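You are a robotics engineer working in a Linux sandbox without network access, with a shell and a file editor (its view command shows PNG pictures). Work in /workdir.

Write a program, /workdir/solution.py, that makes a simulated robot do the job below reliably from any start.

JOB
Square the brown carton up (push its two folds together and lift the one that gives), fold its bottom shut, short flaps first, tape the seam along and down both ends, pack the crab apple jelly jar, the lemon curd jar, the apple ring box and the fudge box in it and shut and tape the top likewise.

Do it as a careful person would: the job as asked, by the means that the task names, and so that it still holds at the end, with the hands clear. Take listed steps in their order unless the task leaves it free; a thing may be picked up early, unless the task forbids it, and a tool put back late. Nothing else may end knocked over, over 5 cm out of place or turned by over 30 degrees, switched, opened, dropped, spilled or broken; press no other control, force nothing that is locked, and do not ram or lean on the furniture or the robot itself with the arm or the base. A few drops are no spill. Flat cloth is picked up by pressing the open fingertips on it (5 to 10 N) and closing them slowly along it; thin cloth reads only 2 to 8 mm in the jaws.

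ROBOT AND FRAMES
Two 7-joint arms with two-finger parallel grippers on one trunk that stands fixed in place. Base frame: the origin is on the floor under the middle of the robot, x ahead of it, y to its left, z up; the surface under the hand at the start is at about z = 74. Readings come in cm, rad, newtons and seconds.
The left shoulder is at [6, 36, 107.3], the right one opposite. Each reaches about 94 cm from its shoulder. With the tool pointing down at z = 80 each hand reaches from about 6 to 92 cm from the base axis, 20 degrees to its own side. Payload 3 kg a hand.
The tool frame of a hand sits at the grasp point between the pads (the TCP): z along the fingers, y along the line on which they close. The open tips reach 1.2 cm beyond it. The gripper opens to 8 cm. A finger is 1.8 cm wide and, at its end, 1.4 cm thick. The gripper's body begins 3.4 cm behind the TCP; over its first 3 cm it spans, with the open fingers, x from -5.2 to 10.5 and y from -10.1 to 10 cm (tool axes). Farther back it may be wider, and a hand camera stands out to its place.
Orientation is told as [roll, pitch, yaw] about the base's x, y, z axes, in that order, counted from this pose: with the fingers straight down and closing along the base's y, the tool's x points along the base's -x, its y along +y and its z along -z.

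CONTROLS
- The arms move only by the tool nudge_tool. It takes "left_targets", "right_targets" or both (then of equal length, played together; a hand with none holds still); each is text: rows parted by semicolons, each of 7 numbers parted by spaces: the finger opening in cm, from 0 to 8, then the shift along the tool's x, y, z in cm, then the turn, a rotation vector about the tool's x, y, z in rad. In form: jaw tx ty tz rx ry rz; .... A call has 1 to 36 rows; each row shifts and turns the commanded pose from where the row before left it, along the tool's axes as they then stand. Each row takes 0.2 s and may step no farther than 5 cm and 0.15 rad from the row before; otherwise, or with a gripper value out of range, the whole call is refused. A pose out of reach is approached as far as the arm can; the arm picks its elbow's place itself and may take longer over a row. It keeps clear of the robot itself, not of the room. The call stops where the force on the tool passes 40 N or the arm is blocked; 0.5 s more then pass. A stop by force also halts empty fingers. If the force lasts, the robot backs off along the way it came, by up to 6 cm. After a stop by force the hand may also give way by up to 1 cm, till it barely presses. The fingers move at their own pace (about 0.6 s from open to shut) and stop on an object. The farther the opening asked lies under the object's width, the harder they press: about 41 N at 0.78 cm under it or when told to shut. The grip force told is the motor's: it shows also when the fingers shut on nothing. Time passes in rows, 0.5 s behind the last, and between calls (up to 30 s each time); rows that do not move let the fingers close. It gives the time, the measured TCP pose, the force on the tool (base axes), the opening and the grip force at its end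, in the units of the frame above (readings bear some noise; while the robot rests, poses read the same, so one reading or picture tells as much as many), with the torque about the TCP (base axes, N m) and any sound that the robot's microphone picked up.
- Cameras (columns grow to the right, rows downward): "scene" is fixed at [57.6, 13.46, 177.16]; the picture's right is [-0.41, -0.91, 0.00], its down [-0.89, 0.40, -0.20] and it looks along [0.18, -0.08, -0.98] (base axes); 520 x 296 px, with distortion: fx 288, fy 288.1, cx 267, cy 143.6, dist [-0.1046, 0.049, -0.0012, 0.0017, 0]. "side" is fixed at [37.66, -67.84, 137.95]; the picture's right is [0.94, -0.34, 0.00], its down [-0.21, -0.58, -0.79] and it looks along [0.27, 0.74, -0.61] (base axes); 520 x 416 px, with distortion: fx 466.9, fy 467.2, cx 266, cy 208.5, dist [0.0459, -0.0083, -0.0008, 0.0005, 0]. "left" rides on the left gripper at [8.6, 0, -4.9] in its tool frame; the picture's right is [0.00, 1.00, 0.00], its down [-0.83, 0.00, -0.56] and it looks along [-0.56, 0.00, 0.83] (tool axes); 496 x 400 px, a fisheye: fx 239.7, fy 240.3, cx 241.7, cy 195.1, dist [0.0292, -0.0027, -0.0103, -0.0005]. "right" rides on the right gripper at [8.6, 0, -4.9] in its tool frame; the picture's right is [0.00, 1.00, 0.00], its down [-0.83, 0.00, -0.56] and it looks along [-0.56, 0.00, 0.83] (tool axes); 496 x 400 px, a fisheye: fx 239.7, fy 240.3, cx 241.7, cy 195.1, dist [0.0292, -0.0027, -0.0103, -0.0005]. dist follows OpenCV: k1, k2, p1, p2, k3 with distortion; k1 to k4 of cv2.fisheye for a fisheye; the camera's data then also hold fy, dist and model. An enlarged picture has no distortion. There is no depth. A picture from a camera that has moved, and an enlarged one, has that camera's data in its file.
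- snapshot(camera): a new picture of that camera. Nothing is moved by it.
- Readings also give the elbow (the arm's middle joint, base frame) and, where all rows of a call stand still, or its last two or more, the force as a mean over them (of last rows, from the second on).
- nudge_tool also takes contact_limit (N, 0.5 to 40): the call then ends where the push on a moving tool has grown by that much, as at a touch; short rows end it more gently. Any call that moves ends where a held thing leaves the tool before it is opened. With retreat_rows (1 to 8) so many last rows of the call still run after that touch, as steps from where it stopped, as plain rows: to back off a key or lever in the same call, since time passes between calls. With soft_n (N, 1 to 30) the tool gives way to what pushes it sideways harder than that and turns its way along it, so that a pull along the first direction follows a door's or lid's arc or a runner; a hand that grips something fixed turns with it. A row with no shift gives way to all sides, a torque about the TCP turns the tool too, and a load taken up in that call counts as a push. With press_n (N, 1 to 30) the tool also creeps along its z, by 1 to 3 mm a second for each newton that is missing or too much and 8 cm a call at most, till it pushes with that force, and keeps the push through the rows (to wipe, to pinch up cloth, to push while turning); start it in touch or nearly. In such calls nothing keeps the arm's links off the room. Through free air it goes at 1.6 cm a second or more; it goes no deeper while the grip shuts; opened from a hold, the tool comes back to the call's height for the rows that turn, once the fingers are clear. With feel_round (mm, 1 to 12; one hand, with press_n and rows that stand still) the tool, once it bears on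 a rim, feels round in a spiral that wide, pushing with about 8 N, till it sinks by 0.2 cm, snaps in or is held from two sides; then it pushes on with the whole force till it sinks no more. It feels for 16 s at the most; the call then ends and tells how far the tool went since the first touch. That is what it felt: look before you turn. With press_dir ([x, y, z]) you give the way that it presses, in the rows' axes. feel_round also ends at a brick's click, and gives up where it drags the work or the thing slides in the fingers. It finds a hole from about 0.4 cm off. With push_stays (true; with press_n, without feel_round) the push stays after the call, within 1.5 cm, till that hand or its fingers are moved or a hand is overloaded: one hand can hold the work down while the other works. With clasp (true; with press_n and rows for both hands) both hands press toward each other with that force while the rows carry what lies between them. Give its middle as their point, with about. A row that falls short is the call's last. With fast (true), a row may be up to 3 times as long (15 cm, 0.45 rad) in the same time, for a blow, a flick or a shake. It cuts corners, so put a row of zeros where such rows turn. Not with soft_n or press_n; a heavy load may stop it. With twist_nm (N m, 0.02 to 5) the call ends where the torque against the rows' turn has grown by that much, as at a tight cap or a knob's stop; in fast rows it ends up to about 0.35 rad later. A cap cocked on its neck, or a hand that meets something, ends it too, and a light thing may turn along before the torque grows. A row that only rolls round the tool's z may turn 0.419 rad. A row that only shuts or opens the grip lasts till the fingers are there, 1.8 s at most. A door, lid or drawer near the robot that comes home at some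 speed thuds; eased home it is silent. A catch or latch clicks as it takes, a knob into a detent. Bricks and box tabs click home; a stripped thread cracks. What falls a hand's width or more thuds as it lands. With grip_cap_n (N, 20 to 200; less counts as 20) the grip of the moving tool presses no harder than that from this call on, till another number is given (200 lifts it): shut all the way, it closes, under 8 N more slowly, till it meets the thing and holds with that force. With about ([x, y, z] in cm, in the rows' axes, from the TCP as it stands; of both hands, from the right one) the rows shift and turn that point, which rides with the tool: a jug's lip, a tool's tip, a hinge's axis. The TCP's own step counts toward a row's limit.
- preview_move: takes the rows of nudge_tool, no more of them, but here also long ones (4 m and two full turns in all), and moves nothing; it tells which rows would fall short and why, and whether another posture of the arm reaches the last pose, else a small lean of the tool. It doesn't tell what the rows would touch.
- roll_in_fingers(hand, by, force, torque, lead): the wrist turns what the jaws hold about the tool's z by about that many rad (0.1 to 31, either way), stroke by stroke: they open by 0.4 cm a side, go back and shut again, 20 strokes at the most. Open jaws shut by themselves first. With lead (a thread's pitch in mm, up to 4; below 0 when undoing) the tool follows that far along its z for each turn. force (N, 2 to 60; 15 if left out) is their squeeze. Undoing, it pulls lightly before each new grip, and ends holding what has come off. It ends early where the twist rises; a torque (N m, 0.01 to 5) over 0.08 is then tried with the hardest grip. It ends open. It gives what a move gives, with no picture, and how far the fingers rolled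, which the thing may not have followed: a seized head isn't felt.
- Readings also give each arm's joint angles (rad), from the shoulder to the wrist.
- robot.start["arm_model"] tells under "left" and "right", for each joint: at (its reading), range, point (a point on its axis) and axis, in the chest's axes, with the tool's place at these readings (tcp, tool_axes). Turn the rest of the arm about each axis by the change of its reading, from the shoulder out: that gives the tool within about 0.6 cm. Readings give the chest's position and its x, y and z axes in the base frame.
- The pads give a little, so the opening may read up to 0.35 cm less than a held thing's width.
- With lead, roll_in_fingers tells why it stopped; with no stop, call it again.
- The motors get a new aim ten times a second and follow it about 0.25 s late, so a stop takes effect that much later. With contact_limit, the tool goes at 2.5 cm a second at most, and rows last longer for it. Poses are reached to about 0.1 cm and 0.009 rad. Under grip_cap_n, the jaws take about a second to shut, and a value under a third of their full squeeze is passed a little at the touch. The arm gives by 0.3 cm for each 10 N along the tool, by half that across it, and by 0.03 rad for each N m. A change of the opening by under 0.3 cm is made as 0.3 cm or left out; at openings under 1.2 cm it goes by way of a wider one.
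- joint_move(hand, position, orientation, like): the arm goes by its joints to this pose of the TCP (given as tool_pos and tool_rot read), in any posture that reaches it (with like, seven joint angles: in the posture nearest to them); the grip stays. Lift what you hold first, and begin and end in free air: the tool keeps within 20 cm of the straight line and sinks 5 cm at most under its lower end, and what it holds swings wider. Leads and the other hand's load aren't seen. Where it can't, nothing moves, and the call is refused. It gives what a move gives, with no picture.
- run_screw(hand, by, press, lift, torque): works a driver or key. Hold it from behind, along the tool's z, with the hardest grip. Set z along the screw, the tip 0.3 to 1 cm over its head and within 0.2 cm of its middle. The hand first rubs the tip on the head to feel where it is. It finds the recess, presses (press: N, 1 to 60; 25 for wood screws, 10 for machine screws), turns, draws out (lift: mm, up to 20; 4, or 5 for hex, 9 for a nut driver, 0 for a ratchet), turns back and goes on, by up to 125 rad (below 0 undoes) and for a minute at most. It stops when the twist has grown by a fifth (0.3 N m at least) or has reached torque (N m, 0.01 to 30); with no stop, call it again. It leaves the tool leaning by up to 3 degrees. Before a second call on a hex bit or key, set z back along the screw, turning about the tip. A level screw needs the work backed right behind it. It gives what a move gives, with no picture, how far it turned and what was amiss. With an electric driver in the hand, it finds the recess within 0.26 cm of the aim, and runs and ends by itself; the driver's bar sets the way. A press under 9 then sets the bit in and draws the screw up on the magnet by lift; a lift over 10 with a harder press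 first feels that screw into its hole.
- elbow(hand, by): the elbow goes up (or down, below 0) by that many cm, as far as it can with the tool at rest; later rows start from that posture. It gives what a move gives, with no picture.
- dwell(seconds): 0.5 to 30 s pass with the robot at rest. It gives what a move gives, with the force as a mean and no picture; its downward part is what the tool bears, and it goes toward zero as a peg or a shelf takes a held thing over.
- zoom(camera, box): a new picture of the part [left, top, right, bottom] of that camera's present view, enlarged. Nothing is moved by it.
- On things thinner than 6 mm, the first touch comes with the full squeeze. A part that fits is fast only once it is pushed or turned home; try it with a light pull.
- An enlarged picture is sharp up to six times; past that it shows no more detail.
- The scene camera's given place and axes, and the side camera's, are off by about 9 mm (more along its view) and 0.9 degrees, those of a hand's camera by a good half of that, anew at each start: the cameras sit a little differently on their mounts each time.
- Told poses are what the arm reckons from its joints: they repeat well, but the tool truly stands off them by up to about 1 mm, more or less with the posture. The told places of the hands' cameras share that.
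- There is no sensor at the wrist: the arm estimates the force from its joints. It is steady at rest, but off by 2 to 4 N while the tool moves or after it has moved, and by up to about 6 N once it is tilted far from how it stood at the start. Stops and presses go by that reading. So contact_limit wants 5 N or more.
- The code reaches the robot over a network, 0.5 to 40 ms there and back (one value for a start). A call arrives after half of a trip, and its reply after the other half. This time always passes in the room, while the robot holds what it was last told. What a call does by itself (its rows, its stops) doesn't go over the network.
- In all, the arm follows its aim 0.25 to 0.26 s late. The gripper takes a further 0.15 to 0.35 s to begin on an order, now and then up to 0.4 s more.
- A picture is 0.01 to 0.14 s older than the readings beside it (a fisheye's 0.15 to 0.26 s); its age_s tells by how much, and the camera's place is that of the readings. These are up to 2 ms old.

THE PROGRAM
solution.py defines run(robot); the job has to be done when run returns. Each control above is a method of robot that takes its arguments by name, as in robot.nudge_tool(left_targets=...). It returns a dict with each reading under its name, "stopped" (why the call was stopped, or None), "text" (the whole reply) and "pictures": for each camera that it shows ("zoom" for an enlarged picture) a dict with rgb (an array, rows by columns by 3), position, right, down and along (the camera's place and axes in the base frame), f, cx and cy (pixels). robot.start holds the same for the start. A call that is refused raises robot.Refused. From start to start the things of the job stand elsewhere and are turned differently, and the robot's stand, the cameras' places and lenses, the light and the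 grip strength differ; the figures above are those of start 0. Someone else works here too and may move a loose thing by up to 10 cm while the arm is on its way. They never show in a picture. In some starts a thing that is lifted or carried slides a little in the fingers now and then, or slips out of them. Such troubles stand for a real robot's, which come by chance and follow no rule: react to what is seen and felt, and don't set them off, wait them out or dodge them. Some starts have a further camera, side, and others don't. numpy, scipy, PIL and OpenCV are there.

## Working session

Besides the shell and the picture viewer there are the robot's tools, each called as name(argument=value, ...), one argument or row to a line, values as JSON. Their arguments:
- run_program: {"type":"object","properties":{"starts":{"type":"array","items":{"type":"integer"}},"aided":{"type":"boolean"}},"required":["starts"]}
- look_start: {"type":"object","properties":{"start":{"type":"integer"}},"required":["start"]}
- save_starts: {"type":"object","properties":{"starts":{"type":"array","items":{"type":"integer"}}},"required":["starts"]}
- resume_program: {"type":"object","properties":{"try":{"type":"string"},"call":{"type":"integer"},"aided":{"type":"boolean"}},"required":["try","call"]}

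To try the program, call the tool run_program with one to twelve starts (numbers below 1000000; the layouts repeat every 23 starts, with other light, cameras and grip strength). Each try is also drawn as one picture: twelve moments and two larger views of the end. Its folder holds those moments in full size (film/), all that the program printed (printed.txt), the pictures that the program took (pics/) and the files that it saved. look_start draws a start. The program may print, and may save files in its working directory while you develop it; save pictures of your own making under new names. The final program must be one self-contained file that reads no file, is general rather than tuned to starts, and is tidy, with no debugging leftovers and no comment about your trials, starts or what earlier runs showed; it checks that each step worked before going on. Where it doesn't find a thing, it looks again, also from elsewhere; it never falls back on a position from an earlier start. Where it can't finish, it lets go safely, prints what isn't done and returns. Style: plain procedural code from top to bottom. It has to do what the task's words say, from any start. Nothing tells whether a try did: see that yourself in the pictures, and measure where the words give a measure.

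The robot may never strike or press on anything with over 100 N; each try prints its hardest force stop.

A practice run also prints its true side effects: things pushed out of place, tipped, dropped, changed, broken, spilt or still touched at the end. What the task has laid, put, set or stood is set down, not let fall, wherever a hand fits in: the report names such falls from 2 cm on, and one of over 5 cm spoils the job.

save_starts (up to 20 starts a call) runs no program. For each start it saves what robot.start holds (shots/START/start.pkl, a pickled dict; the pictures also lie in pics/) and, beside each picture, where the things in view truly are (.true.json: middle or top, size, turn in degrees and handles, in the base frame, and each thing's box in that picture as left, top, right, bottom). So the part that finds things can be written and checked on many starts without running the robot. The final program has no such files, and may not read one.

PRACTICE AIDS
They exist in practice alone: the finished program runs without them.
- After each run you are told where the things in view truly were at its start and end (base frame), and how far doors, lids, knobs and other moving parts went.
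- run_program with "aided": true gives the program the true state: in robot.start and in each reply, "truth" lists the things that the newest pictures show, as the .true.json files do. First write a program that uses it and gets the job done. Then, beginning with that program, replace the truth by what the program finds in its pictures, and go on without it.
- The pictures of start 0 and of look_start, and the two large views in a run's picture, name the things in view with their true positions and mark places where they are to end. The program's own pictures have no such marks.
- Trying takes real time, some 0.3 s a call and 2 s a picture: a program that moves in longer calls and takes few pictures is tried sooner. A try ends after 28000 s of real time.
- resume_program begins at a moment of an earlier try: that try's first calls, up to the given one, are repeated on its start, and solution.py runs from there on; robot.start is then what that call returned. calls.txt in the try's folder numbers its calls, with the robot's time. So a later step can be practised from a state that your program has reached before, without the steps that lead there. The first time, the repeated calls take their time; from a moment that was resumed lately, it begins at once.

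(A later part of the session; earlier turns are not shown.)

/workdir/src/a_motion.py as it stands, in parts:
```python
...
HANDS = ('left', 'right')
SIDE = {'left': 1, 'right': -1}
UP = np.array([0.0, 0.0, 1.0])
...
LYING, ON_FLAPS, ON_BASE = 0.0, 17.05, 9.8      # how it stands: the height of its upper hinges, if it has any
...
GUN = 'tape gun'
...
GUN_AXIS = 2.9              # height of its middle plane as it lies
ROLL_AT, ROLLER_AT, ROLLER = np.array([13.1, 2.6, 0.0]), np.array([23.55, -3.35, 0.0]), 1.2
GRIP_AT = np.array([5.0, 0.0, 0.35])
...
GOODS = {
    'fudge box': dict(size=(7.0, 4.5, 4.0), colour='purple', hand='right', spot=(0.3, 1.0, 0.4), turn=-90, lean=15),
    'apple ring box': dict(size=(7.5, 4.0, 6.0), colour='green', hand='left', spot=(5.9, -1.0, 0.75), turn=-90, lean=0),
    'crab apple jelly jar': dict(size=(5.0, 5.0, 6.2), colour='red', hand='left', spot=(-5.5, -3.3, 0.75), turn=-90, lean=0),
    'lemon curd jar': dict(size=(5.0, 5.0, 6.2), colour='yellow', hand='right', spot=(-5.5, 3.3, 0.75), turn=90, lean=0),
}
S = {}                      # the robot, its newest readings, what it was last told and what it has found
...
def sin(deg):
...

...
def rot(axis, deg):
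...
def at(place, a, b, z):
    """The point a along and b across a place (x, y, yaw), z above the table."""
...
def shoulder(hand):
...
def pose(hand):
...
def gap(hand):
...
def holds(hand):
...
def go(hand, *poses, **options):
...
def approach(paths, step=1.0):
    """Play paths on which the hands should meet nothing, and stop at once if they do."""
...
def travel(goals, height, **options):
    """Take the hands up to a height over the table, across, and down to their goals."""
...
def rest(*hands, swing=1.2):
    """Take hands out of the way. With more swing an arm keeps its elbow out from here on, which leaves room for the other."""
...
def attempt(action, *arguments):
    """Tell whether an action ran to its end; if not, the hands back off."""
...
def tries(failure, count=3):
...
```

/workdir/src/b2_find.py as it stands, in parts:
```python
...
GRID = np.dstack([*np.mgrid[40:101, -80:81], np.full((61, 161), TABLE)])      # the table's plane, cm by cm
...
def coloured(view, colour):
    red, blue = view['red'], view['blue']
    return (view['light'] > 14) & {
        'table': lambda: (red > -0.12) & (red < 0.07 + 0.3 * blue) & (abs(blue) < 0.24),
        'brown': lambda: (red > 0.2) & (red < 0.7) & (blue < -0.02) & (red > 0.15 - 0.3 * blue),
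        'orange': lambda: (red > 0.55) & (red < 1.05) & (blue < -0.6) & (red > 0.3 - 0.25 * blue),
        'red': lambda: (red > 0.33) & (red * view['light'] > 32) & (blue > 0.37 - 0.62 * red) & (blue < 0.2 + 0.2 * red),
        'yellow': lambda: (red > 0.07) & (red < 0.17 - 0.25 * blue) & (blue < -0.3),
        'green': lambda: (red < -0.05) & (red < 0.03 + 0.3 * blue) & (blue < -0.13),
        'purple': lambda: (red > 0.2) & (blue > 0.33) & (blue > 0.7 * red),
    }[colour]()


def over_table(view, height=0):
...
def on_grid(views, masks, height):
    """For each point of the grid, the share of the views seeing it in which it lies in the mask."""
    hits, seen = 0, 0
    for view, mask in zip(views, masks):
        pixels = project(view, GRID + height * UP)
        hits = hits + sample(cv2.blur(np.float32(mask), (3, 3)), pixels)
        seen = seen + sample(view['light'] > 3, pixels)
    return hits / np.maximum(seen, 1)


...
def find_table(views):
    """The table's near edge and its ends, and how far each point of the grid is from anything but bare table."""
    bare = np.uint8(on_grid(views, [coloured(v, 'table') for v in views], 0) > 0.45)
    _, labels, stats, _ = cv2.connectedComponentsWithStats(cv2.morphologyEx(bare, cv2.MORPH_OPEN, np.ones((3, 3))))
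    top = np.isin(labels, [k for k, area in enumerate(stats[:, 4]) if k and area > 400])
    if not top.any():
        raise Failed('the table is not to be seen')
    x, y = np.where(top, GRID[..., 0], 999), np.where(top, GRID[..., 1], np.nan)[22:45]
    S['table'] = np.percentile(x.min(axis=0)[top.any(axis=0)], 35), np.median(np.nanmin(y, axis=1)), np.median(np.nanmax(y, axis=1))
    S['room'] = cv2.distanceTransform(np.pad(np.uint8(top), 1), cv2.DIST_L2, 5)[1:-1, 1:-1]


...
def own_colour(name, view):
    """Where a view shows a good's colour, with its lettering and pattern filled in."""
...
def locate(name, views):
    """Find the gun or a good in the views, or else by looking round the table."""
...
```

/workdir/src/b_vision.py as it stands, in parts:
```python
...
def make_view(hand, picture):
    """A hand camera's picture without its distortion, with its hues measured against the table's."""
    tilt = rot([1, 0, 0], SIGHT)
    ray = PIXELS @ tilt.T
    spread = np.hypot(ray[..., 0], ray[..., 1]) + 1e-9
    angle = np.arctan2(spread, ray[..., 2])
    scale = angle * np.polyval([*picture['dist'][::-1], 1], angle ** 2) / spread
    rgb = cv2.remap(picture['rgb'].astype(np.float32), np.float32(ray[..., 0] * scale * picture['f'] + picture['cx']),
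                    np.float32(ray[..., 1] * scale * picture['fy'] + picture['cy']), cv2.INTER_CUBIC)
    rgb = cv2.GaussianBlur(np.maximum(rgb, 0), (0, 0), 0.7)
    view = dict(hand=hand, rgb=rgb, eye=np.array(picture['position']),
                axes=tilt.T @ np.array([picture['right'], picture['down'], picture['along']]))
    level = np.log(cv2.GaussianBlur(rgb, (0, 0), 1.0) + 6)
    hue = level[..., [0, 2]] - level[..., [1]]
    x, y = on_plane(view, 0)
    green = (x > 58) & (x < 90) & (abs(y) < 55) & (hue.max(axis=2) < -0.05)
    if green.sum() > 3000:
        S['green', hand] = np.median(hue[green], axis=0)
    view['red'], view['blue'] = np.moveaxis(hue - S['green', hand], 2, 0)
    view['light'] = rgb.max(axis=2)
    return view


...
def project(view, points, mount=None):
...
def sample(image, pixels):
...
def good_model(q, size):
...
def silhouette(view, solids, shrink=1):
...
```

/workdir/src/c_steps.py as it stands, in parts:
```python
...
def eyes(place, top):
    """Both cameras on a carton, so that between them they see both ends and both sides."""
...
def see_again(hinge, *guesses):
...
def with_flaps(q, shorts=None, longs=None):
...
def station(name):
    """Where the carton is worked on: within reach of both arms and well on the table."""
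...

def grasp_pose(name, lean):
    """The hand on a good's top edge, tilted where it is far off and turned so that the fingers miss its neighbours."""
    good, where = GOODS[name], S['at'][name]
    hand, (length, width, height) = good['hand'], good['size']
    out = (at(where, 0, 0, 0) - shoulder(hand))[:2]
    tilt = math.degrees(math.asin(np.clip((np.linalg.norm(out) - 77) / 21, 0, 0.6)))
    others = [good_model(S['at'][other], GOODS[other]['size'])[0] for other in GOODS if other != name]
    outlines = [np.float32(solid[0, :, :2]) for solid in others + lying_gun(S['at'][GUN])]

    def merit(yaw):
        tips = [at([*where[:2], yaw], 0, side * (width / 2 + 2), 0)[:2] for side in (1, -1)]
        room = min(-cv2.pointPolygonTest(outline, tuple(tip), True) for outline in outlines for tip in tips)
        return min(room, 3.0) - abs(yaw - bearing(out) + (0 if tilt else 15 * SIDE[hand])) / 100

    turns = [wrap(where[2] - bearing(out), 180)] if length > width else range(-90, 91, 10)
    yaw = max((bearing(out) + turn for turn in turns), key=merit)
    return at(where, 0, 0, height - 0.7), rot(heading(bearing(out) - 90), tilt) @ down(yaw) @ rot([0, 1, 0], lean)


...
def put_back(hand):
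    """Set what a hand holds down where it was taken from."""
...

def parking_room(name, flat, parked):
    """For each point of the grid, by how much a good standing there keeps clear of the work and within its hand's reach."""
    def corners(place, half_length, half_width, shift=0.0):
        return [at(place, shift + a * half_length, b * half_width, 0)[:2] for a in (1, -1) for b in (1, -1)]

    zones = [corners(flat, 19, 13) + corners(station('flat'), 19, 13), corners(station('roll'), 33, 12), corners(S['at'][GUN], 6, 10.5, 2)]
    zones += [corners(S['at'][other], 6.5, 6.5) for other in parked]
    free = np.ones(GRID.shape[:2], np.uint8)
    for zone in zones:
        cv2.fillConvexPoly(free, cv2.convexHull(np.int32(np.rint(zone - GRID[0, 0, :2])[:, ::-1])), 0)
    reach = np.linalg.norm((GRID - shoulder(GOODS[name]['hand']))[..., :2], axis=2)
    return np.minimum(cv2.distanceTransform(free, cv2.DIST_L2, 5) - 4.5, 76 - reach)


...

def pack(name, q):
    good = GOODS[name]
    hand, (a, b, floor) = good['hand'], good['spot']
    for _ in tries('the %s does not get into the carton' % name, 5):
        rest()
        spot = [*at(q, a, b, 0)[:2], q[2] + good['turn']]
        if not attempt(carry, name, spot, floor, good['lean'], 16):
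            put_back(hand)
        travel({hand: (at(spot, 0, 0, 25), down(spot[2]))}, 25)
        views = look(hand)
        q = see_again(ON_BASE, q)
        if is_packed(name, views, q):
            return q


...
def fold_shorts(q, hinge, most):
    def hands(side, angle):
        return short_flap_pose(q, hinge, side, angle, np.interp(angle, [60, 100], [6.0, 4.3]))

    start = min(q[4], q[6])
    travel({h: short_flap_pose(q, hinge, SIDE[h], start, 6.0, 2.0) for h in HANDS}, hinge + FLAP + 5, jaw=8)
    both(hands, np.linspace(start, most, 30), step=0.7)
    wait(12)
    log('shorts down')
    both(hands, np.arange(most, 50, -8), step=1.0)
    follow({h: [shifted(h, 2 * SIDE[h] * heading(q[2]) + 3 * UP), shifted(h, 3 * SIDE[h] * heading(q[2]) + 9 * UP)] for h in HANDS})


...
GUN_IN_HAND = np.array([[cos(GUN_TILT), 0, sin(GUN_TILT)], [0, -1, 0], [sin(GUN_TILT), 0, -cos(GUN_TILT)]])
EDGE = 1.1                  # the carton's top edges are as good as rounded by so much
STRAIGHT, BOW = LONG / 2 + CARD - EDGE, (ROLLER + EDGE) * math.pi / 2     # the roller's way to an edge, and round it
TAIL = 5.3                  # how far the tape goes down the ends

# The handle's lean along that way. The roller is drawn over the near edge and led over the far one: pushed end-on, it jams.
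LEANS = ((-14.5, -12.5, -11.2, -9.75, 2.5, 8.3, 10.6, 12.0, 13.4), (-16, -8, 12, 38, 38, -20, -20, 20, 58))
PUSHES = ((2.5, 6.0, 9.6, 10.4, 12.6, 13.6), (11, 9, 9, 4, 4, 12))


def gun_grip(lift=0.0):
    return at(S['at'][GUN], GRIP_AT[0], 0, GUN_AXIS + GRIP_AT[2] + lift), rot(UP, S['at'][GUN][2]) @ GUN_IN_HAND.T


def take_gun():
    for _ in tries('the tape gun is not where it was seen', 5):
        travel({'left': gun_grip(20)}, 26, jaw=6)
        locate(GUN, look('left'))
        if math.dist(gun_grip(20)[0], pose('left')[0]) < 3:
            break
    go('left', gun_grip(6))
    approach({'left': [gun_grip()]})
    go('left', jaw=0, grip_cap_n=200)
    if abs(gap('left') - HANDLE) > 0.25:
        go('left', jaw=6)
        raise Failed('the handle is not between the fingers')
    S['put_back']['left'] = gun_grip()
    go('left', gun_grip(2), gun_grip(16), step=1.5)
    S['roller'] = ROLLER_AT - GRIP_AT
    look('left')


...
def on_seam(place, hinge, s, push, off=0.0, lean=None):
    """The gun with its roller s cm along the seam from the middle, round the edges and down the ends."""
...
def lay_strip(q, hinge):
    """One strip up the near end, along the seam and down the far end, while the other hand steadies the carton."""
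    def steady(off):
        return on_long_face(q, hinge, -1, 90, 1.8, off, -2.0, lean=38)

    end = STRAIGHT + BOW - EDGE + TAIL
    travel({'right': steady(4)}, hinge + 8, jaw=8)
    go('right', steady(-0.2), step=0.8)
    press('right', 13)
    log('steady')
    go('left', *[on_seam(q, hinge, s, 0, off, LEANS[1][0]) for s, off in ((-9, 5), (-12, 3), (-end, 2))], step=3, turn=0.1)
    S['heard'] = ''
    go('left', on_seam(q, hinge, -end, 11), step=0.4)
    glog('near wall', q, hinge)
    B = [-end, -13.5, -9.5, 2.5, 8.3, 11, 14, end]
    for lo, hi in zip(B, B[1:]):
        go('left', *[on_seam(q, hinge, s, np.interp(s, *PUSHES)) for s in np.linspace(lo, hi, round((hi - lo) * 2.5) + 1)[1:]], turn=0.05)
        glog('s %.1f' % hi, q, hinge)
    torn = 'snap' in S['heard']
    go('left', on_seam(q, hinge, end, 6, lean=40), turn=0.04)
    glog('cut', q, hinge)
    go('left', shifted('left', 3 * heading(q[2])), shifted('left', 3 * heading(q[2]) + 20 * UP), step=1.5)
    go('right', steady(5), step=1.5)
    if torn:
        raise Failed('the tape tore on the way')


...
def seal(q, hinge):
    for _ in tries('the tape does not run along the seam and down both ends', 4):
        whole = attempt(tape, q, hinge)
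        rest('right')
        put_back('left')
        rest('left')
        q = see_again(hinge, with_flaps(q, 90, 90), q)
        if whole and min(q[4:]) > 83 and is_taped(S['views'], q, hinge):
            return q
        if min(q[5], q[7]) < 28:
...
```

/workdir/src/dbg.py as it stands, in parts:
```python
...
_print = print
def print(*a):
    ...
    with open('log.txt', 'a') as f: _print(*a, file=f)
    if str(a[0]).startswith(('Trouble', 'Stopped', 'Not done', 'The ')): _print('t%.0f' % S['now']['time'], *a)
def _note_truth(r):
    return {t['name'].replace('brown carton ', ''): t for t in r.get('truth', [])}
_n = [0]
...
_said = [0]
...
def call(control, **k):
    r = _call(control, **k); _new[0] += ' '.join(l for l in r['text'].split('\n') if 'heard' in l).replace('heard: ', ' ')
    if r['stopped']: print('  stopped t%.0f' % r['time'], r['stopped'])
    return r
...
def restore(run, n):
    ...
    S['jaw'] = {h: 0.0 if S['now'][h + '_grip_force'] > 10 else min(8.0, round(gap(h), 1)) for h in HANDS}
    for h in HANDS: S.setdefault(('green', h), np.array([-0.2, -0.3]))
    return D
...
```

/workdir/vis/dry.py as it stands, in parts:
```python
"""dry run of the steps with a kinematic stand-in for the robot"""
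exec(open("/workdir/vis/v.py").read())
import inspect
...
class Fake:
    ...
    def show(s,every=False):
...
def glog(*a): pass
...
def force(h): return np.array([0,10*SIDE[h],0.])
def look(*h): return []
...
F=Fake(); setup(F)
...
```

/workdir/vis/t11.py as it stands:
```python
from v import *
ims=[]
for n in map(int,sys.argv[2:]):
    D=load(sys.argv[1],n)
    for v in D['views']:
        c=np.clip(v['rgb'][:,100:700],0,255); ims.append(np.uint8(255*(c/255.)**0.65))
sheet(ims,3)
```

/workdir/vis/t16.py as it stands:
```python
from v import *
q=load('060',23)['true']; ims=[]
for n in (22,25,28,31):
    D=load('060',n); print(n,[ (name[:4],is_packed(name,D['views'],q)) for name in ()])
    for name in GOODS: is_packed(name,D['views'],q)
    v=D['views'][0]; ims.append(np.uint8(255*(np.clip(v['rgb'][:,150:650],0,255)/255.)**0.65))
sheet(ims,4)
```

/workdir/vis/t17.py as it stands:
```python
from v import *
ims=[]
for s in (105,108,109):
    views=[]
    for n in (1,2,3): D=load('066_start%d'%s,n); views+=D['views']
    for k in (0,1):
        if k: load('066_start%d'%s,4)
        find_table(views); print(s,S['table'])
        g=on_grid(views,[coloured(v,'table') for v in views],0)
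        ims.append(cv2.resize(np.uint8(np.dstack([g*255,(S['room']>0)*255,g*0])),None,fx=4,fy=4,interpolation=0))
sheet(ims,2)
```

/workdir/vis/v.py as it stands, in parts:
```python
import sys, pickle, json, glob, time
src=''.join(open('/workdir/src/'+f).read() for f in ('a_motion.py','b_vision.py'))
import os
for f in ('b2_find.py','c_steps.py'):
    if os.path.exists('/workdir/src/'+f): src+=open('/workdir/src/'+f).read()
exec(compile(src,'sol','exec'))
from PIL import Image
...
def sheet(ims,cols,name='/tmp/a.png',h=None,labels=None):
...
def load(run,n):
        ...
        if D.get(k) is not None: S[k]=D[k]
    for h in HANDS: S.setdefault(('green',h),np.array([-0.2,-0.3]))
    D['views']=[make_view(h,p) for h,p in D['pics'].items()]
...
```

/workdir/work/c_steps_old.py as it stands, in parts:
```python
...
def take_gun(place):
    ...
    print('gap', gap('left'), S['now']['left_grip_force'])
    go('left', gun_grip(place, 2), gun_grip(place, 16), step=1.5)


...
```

View /tmp/a.png

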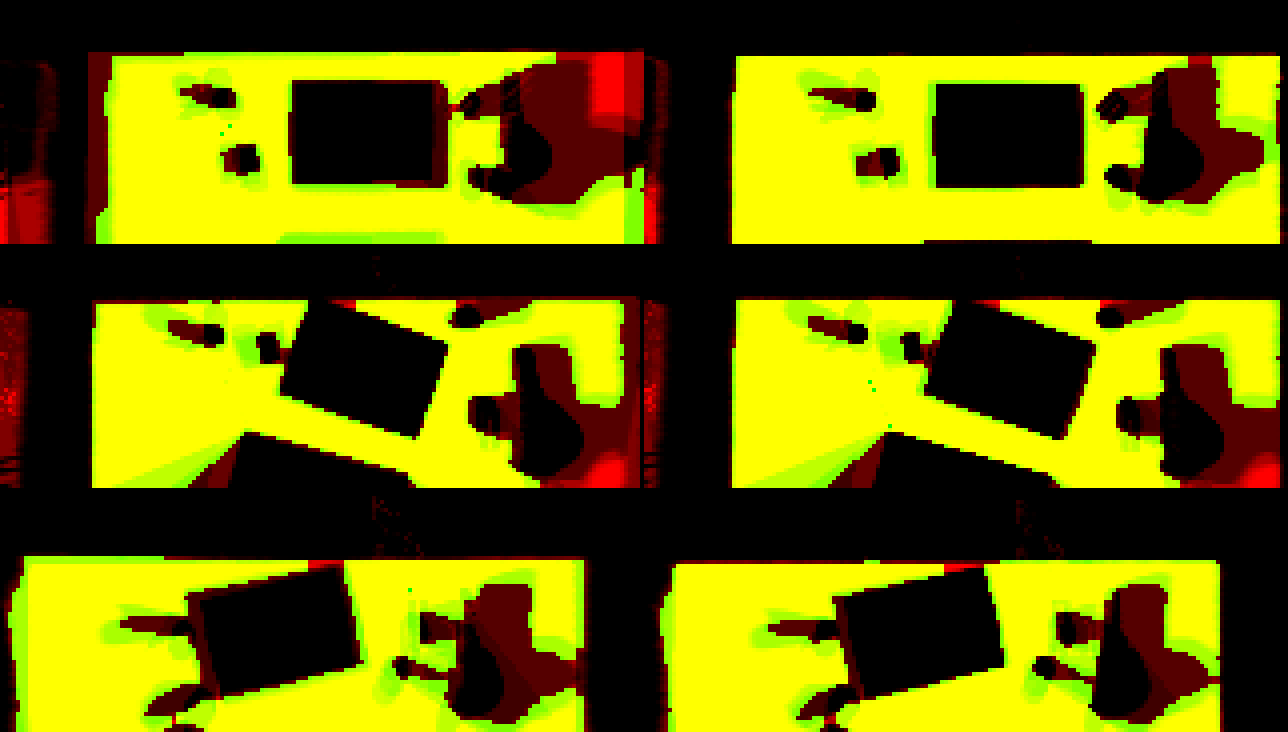

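```bash
cd /workdir && python3 - <<'E'
p='src/b_vision.py'; s=open(p).read()
s=s.replace("""        S['green', hand] = np.median(hue[green], axis=0)
    view['red'], view['blue'] = np.moveaxis(hue - S['green', hand], 2, 0)
    view['light'] = rgb.max(axis=2)
""","""        S['green', hand] = np.median(hue[green], axis=0), np.median(rgb[green, 1])
    view['red'], view['blue'] = np.moveaxis(hue - S['green', hand][0], 2, 0)
    view['light'] = rgb.max(axis=2)
    view['shade'] = np.clip(1 - view['light'] / S['green', hand][1], 0, 0.6)
""")
open(p,'w').write(s)
p='src/b2_find.py'; s=open(p).read()
s=s.replace("(red < 0.03 + 0.3 * blue) & (blue < -0.13),","(red < 0.03 + 0.3 * blue) & (blue < -0.13 - 0.5 * view['shade']),")
s=s.replace('''the share of the views seeing it in which it lies in the mask."""''','''the share of the views seeing it in which it lies in the mask. Near views count most."""''')
s=s.replace("""        pixels = project(view, GRID + height * UP)
        hits = hits + sample(cv2.blur(np.float32(mask), (3, 3)), pixels)
        seen = seen + sample(view['light'] > 3, pixels)
    return hits / np.maximum(seen, 1)
""","""        pixels, weight = project(view, GRID + height * UP), np.linalg.norm(GRID - view['eye'], axis=2) ** -3
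        hits = hits + weight * sample(cv2.blur(np.float32(mask), (3, 3)), pixels)
        seen = seen + weight * sample(view['light'] > 3, pixels)
    return hits / np.maximum(seen, 1e-7)
""")
s=s.replace("np.median(np.nanmin(y, axis=1)), np.median(np.nanmax(y, axis=1))","np.nanpercentile(np.nanmin(y, axis=1), 20), np.nanpercentile(np.nanmax(y, axis=1), 80)")
open(p,'w').write(s)

p='src/c_steps.py'; s=open(p).read()
s=s.replace("""    tilt = math.degrees(math.asin(np.clip((np.linalg.norm(out) - 77) / 21, 0, 0.6)))
""","""    tilt = math.degrees(math.asin(np.clip((np.linalg.norm(out) - easy_reach(lean)) / 21, 0, 0.6)))
""")
s=s.replace('''def grasp_pose(name, lean):''','''def easy_reach(lean):
    """How far from its shoulder a hand that leans outward can take things without being tilted."""
    return 77 - 27 * sin(lean)


def grasp_pose(name, lean):''')
a=s.index('def parking_room'); b=s.index('def pack(')
s=s[:a]+'''def zone(place, half_length, half_width, shift=0.0):
    return [at(place, shift + a * half_length, b * half_width, 0)[:2] for a in (1, -1) for b in (1, -1)]


def park(name, others, *zones):
    """See that a good stands within easy reach, and clear of the work, the gun, the other goods and the zones."""
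    hand, free = GOODS[name]['hand'], np.ones(GRID.shape[:2], np.uint8)
    for corners in (*zones, zone(station('roll'), 33, 12), zone(S['at'][GUN], 6, 10.5, 2), *(zone(S['at'][n], 6.5, 6.5) for n in others)):
        cv2.fillConvexPoly(free, cv2.convexHull(np.int32(np.rint(corners - GRID[0, 0, :2])[:, ::-1])), 0)
    room = np.minimum(cv2.distanceTransform(free, cv2.DIST_L2, 5) - 4.5,
                      easy_reach(GOODS[name]['lean']) - 1 - np.linalg.norm((GRID - shoulder(hand))[..., :2], axis=2))
    way = np.linalg.norm(GRID[..., :2] - S['at'][name][:2], axis=2)
    if room.flat[way.argmin()] < 0:
        merit = np.minimum(np.minimum(room, S['room'] - 6), 1.5) - way / 100 - 9 * (GRID[..., 1] * SIDE[hand] < 0)
        spot = [*GRID.reshape(-1, 3)[merit.argmax(), :2], 0.0]
        print('park', name, np.array(spot), merit.max().round(1))
        for _ in tries('the %s cannot be moved out of the way' % name, 5):
            if attempt(carry, name, spot, 0, 0, 8):
                return
            put_back(hand)


def clear_table(flat):
    """Move those goods aside that stand where the carton or the hands will be."""
    names = sorted(GOODS, key=lambda name: S['at'][name][0])
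    for n, name in enumerate(names):
        park(name, names[:n], zone(flat, 19, 13) + zone(station('flat'), 19, 13))


'''+s[b:]
s=s.replace("""        rest()
        spot = [*at(q, a, b, 0)[:2], q[2] + good['turn']]
""","""        rest()
        if math.dist(S['at'][name][:2], shoulder(hand)[:2]) > easy_reach(good['lean']) + 2:
            park(name, [other for other in GOODS if other != name])
        spot = [*at(q, a, b, 0)[:2], q[2] + good['turn']]
""")
s=s.replace("""    start = min(q[4], q[6])
    travel({h: short_flap_pose""","""    start = min(q[4], q[6])
    rest()
    travel({h: short_flap_pose""")
s=s.replace("PUSHES = ((2.5, 6.0, 9.6, 10.4, 12.6, 13.6), (11, 9, 9, 4, 4, 12))","PUSHES = ((2.5, 6.0, 9.6, 10.4, 12.6, 13.6), (11, 9, 9, 4, 4, 16))")
s=s.replace("""    S['put_back']['left'] = gun_grip()
    go('left', gun_grip(2), gun_grip(16), step=1.5)
    S['roller'] = ROLLER_AT - GRIP_AT
    look('left')
""","""    S['put_back']['left'] = S.setdefault('gun home', gun_grip())
    S['roller'], S['gun gap'] = ROLLER_AT - GRIP_AT, gap('left')
    go('left', gun_grip(2), gun_grip(16), step=1.5)
""")
a=s.index("    B = [-end"); b=s.index("    torn = ")
s=s[:a]+'''    roll(-end, 12.0)
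    glog('corner', q, hinge)
    twist = np.clip((gap('left') - S['gun gap']) / GAP_PER_TWIST, 0, 5)
    S['roller'] = rot(UP, -twist) @ S['roller']
    roll(12.0, end)
    glog('far %.1f' % twist, q, hinge)
'''+s[b:]
s=s.replace("""    end = STRAIGHT + BOW - EDGE + TAIL
""","""    def roll(first, last):
        way = np.linspace(first, last, round((last - first) * 2.5) + 1)[1:]
        go('left', *[on_seam(q, hinge, s, np.interp(s, *PUSHES)) for s in way], turn=0.05)

    end = STRAIGHT + BOW - EDGE + TAIL
""")
s=s.replace("TAIL = 5.3                  # how far the tape goes down the ends\n","TAIL = 5.3                  # how far the tape goes down the ends\nGAP_PER_TWIST = 0.035       # each degree by which the handle twists in the grip parts the fingers by so much\n")
s=s.replace("""        put_back('left')
        rest('left')
        q = see_again(hinge, with_flaps(q, 90, 90), q)
        if whole and min(q[4:]) > 83""","""        if holds('left'):
            put_back('left')
            S['at'][GUN] = S.pop('gun home')
        rest('left')
        q = see_again(hinge, with_flaps(q, 90, 90), q)
        if whole and min(q[4:]) > 80""")
s=s.replace("""    S['put_back']['left'] = S.setdefault('gun home', gun_grip())
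""","""    S['put_back']['left'] = gun_grip(S.setdefault('gun home', place), 0)
""")
s=s.replace('''def gun_grip(lift=0.0):
    return at(S['at'][GUN], GRIP_AT[0], 0, GUN_AXIS + GRIP_AT[2] + lift), rot(UP, S['at'][GUN][2]) @ GUN_IN_HAND.T
''','''def gun_grip(place, lift):
    return at(place, GRIP_AT[0], 0, GUN_AXIS + GRIP_AT[2] + lift), rot(UP, place[2]) @ GUN_IN_HAND.T
''')
s=s.replace("""        travel({'left': gun_grip(20)}, 26, jaw=6)
        locate(GUN, look('left'))
        if math.dist(gun_grip(20)[0], pose('left')[0]) < 3:
            break
    go('left', gun_grip(6))
    approach({'left': [gun_grip()]})
""","""        travel({'left': gun_grip(S['at'][GUN], 20)}, 26, jaw=6)
        place = locate(GUN, look('left'))
        if math.dist(gun_grip(place, 20)[0], pose('left')[0]) < 3:
            break
    go('left', gun_grip(place, 6))
    approach({'left': [gun_grip(place, 0)]})
""")
s=s.replace("go('left', gun_grip(2), gun_grip(16), step=1.5)","go('left', gun_grip(place, 2), gun_grip(place, 16), step=1.5)")
s=s.replace('''def take_gun():
''','''def take_gun():
    """Look at the gun from close by and take it. If it has slipped out before, it goes back to where it lay at first."""
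''')
open(p,'w').write(s)

p='src/dbg.py'; s=open(p).read()
s=s.replace("S.setdefault(('green', h), np.array([-0.2, -0.3]))","S.setdefault(('green', h), (np.array([-0.2, -0.3]), 140))")
s=s.replace("""    if r['stopped']: print(""","""    import sys
    f, names = sys._getframe(1), []
    while f and f.f_code.co_name != 'run': names.append(f.f_code.co_name); f = f.f_back
    with open('joints.txt', 'a') as j:
        _print('t%.0f' % r['time'], '<'.join([n for n in names if n not in ('follow', 'go', 'both', 'attempt')][:3]), *['%s %s p%s F%s g%.2f/%.0f' % (h[0], np.round(r[h + '_joint angles'], 2).tolist(), np.round(pose(h)[0], 1).tolist(), np.int32(force(h)).tolist(), gap(h), r[h + '_grip_force']) for h in HANDS], file=j)
    if r['stopped']: print(""")
s=s.replace("""    if str(a[0]).startswith(('Trouble', 'Stopped', 'Not done', 'The ')): _print('t%.0f' % S['now']['time'], *a)""","""    if str(a[0]).startswith(('Trouble', 'Stopped', 'Not done', 'The ')):
        _said[0] += 1
        if _said[0] < 4 or not str(a[0]).startswith(('Trouble', 'The r', 'The l')): _print('t%.0f' % S['now']['time'], str(a[0]).replace('a move did not finish: ', '')[:90])""")
open(p,'w').write(s)
p='vis/v.py'; s=open(p).read()
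s=s.replace("S.setdefault(('green',h),np.array([-0.2,-0.3]))","S.setdefault(('green',h),(np.array([-0.2,-0.3]),140))")
open(p,'w').write(s)
E
cd vis; python3 t17.py; (python3 reg.py 065_start101:r1,4a 065_start104:r1 066_start108:r1,24,27 066_start105:r1,5,6,7 > /tmp/r1 &  python3 reg.py 065_start103:r1,r25 066_start107:r1,24,27,31 066_start110:r1 >/tmp/r2; wait; cat /tmp/r1 /tmp/r2); python3 t16.py | grep apple.ring; python3 dry.py 68.5 | tail
```

```text
105 (np.float64(53.0), np.float64(-58.0), np.float64(75.0))
105 (np.float64(54.0), np.float64(-58.0), np.float64(78.0))
108 (np.float64(54.0), np.float64(-57.0), np.float64(79.0))
108 (np.float64(54.0), np.float64(-58.0), np.float64(78.0))
109 (np.float64(58.0), np.float64(-73.0), np.float64(63.0))
109 (np.float64(58.0), np.float64(-73.0), np.float64(63.0))
065_start101 r1 tape [0.3, 0.0, 0.8]  | fudg [-0.0, -0.1, 0.0] 0.76/0.02 | appl [0.1, 0.1, -0.1] 0.81/0.07 | crab [0.1, 0.1, 0.0] 0.47/0.01 | lemo [-0.1, -0.1, 0.0] 0.66/0.03
065_start101 4a appl [0.1, -0.2, -1.2] 0.90/0.08
065_start104 r1 tape [0.2, -0.1, 0.8]  | fudg [0.0, -0.1, 0.6] 0.54/0.08 | appl [0.3, 0.1, -1.2] 0.76/0.04 | crab [0.2, 0.2, 0.0] 0.38/0.02 | lemo [0.0, -0.1, 0.0] 0.77/0.02
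066_start108 r1 tape ?  | fudg [0.0, 0.0, -0.2] 0.62/0.04 | appl [0.4, 0.3, -0.9] 0.32/0.04 | crab [0.1, 0.3, 0.0] 0.53/0.01 | lemo [0.0, -0.0, 0.0] 0.81/0.01
066_start108 24 appl [0.1, 0.4, -0.5] 0.97/0.00
066_start108 27 appl [0.0, 0.1, 0.2] 0.94/0.02
066_start105 r1 tape [0.2, 0.1, 0.5]  | fudg [0.1, -0.0, 0.0] 0.81/0.04 | appl [0.1, 0.1, -0.3] 0.50/0.07 | crab [0.2, 0.2, 0.0] 0.44/0.01 | lemo [0.0, -0.1, 0.0] 0.84/0.01
066_start105 5 appl [0.1, -0.0, -0.1] 0.97/0.02
066_start105 6 appl [0.3, 0.3, 5.2] 0.70/0.06
066_start105 7 appl [0.1, 0.1, 1.0] 0.97/0.01
065_start103 r1 tape [0.2, -0.1, 0.6]  | fudg [-0.1, -0.1, 3.8] 0.46/0.04 | appl [0.1, -0.0, -0.5] 0.65/0.05 | crab [0.0, -0.0, 0.0] 0.38/0.00 | lemo [-0.2, -0.1, 0.0] 0.62/0.01
065_start103 r25 tape [0.0, 0.0, 0.2]  | fudg [0.0, -0.3, 1.0] 0.49/0.07 | appl [0.1, 0.3, 1.2] 0.36/0.03 | crab [-0.1, 0.1, 0.0] 0.48/0.09 | lemo [0.1, -0.2, 0.0] 0.62/0.01
066_start107 r1 tape [-0.1, 0.4, 0.9]  | fudg [0.2, 0.0, 2.2] 0.59/0.08 | appl [-0.0, 0.4, -0.6] 0.55/0.06 | crab [-0.0, 0.3, 0.0] 0.51/0.00 | lemo [0.1, -0.0, 0.0] 0.71/0.02
066_start107 24 appl [-0.4, 0.4, 0.5] 0.97/0.02
066_start107 27 appl [-0.4, 0.4, 1.0] 0.94/0.02
066_start107 31 crab [-0.6, 0.3, 0.0] 0.66/0.00
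066_start110 r1 tape [-0.0, -0.0, 1.1]  | fudg [20.2, 7.5, -42.2] 0.65/0.04 !!! | appl [-0.1, 0.1, 0.5] 0.72/0.10 | crab [-0.1, 0.1, 0.0] 0.43/0.01 | lemo [-0.0, 0.0, 0.0] 0.65/0.02
packed apple ring box 0.0
packed apple ring box 0.9207891828642009
packed apple ring box 0.9292387854105528
packed apple ring box 0.9995945507622446
 fold_shorts err 0.0 reach 67.7 (0.39, 'l7') (4.8, 'r3-1') (-0.03, 'body', 'body0')
 fold_longs err 0.0 reach 68.4 (0.68, 'r2') (5.6, 'l2-4') (1.37, 'dark', 'dark')
 fold_long err 0.0 reach 70.3 (0.67, 'r2') (3.8, 'l2-4') (1.32, 'f2', 'dark')
 splay err 0.0 reach 69.0 (0.52, 'l2') (4.5, 'r4-1') (1.3, 'bump', 'bump')
 fold_shorts err 0.0 reach 67.6 (0.38, 'l7') (4.9, 'r3-1') (-0.09, 'body', 'body0')
 fold_longs err 0.0 reach 67.7 (0.59, 'r2') (5.6, 'l2-4') (1.37, 'dark', 'dark')
 fold_long err 0.0 reach 69.7 (0.57, 'r2') (3.8, 'l2-4') (1.36, 'dark', 'dark')
 lay_strip err 0.0 reach 69.0 (0.17, 'l5') (4.5, 'l2-1') (9.55, 'f1', 'body')
 roll err 0.0 reach 69.5 (0.17, 'l5') (4.4, 'l2-1') (6.73, 'f1', 'bump')
792.9000000000326
```

```bash
cd /workdir/vis; grep "fudge" ../runs/066_start110/log.txt | head -4 | cut -c1-120; cat > t18.py <<'E'
exec(open('/workdir/vis/dry.py').read().split("if __name__")[0])
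S['table']=(59,-70,69)
for hinge,fl in ((ON_FLAPS,0),(ON_BASE,-11)):
  for yaw in (34,40,46):
    q=with_flaps([68,-1,yaw],fl,fl); rest(); travel(eyes(q,20),27); F.log={}
    print(hinge,yaw); fold_shorts(q,hinge,110); F.show()
E
python3 t18.py; python3 t11.py 066_start110 1 2
```

```text
look 3 t13 fudge box [91.7, -22.6, 77.8] err [20.2, 7.5, -42.2]  
park fudge box [ 79. -50.   0.] 1.2
look 10 t99 fudge box [71.5, -30.1, -60.9] err [-0.0, 0.0, -0.9]  
look 11 t107 fudge box [71.6, -30.1, -59.8] err [0.1, 0.0, 0.2]  
17.05 34
fold_shorts      1075 err 0.0 margin 0.33 l7 arm-arm (3.9, 'r3-1') reach 68.1 t 6 (-0.05, 'body', 'body0')
fold_shorts      1078 err 0.0 margin 0.47 l7 arm-arm (3.8, 'r3-1') reach 64.4 t 2 (-0.06, 'body', 'body0')
17.05 40
fold_shorts      1075 err 0.0 margin 0.46 l7 arm-arm (4.9, 'r3-1') reach 66.3 t 6 (-0.05, 'body', 'body0')
fold_shorts      1078 err 0.0 margin 0.59 l7 arm-arm (4.9, 'r3-1') reach 63.1 t 2 (-0.06, 'body', 'body0')
17.05 46
fold_shorts      1075 err 0.0 margin 0.59 l7 arm-arm (6.1, 'r3-1') reach 64.5 t 6 (-0.05, 'body', 'body0')
fold_shorts      1078 err 0.0 margin 0.72 l7 arm-arm (6.1, 'r3-1') reach 61.9 t 2 (-0.06, 'body', 'body0')
9.8 34
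fold_shorts      1075 err 0.0 margin 0.28 l7 arm-arm (3.7, 'r3-1') reach 68.5 t 6 (-0.07, 'body', 'body0')
fold_shorts      1078 err 0.0 margin 0.46 l7 arm-arm (3.7, 'r3-1') reach 64.6 t 2 (-0.06, 'body', 'body0')
9.8 40
fold_shorts      1075 err 0.0 margin 0.42 l7 arm-arm (4.9, 'r3-1') reach 66.7 t 6 (-0.06, 'body', 'body0')
fold_shorts      1078 err 0.0 margin 0.59 l2 arm-arm (4.9, 'r3-1') reach 63.5 t 2 (-0.06, 'body', 'body0')
9.8 46
fold_shorts      1075 err 0.0 margin 0.57 l7 arm-arm (6.2, 'r3-1') reach 64.9 t 6 (-0.06, 'body', 'body0')
fold_shorts      1078 err 0.0 margin 0.66 l2 arm-arm (6.1, 'r3-1') reach 62.4 t 2 (-0.06, 'body', 'body0')
```

View /tmp/a.png

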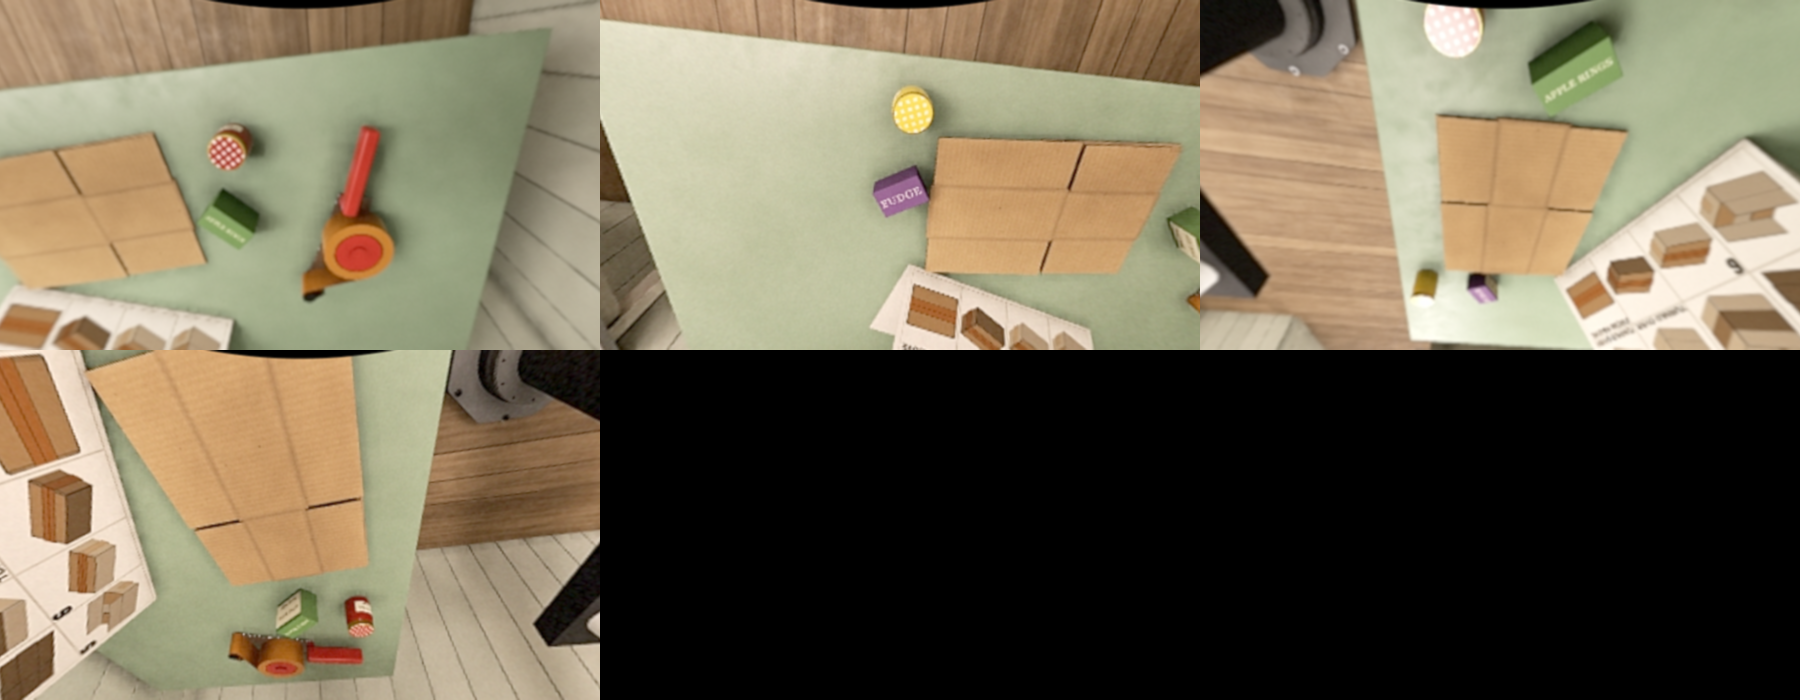

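```bash
cd /workdir/vis; cat > t19.py <<'E'
from v import *
views=[]
for n in (1,2,3): D=load('066_start110',n); views+=D['views']
load('066_start110',4); name='fudge box'; ims=[]
for v in views:
    im=np.uint8(255*(np.clip(v['rgb'],0,255)/255.)**0.65); m=own_colour(name,v)&over_table(v,3); im[m]=(255,0,255)
    s=silhouette(v,good_model([91.7,-22.6,77.8],GOODS[name]['size'])); im[s^(cv2.erode(np.uint8(s),np.ones((3,3)))>0)]=(0,255,255)
    ims.append(im); print(m.sum(),[np.median(v[k][m]).round(2) for k in ('red','blue','light')] if m.any() else '')
sheet(ims,3,h=240)
E
python3 t19.py
```

```text
1510 [np.float32(0.48), np.float32(0.64), np.float32(125.17)]
6450 [np.float32(0.27), np.float32(0.42), np.float32(186.99)]
431 [np.float32(0.41), np.float32(0.55), np.float32(156.35)]
13738 [np.float32(0.25), np.float32(0.37), np.float32(194.92)]
443 [np.float32(0.35), np.float32(0.49), np.float32(157.08)]
0 
```

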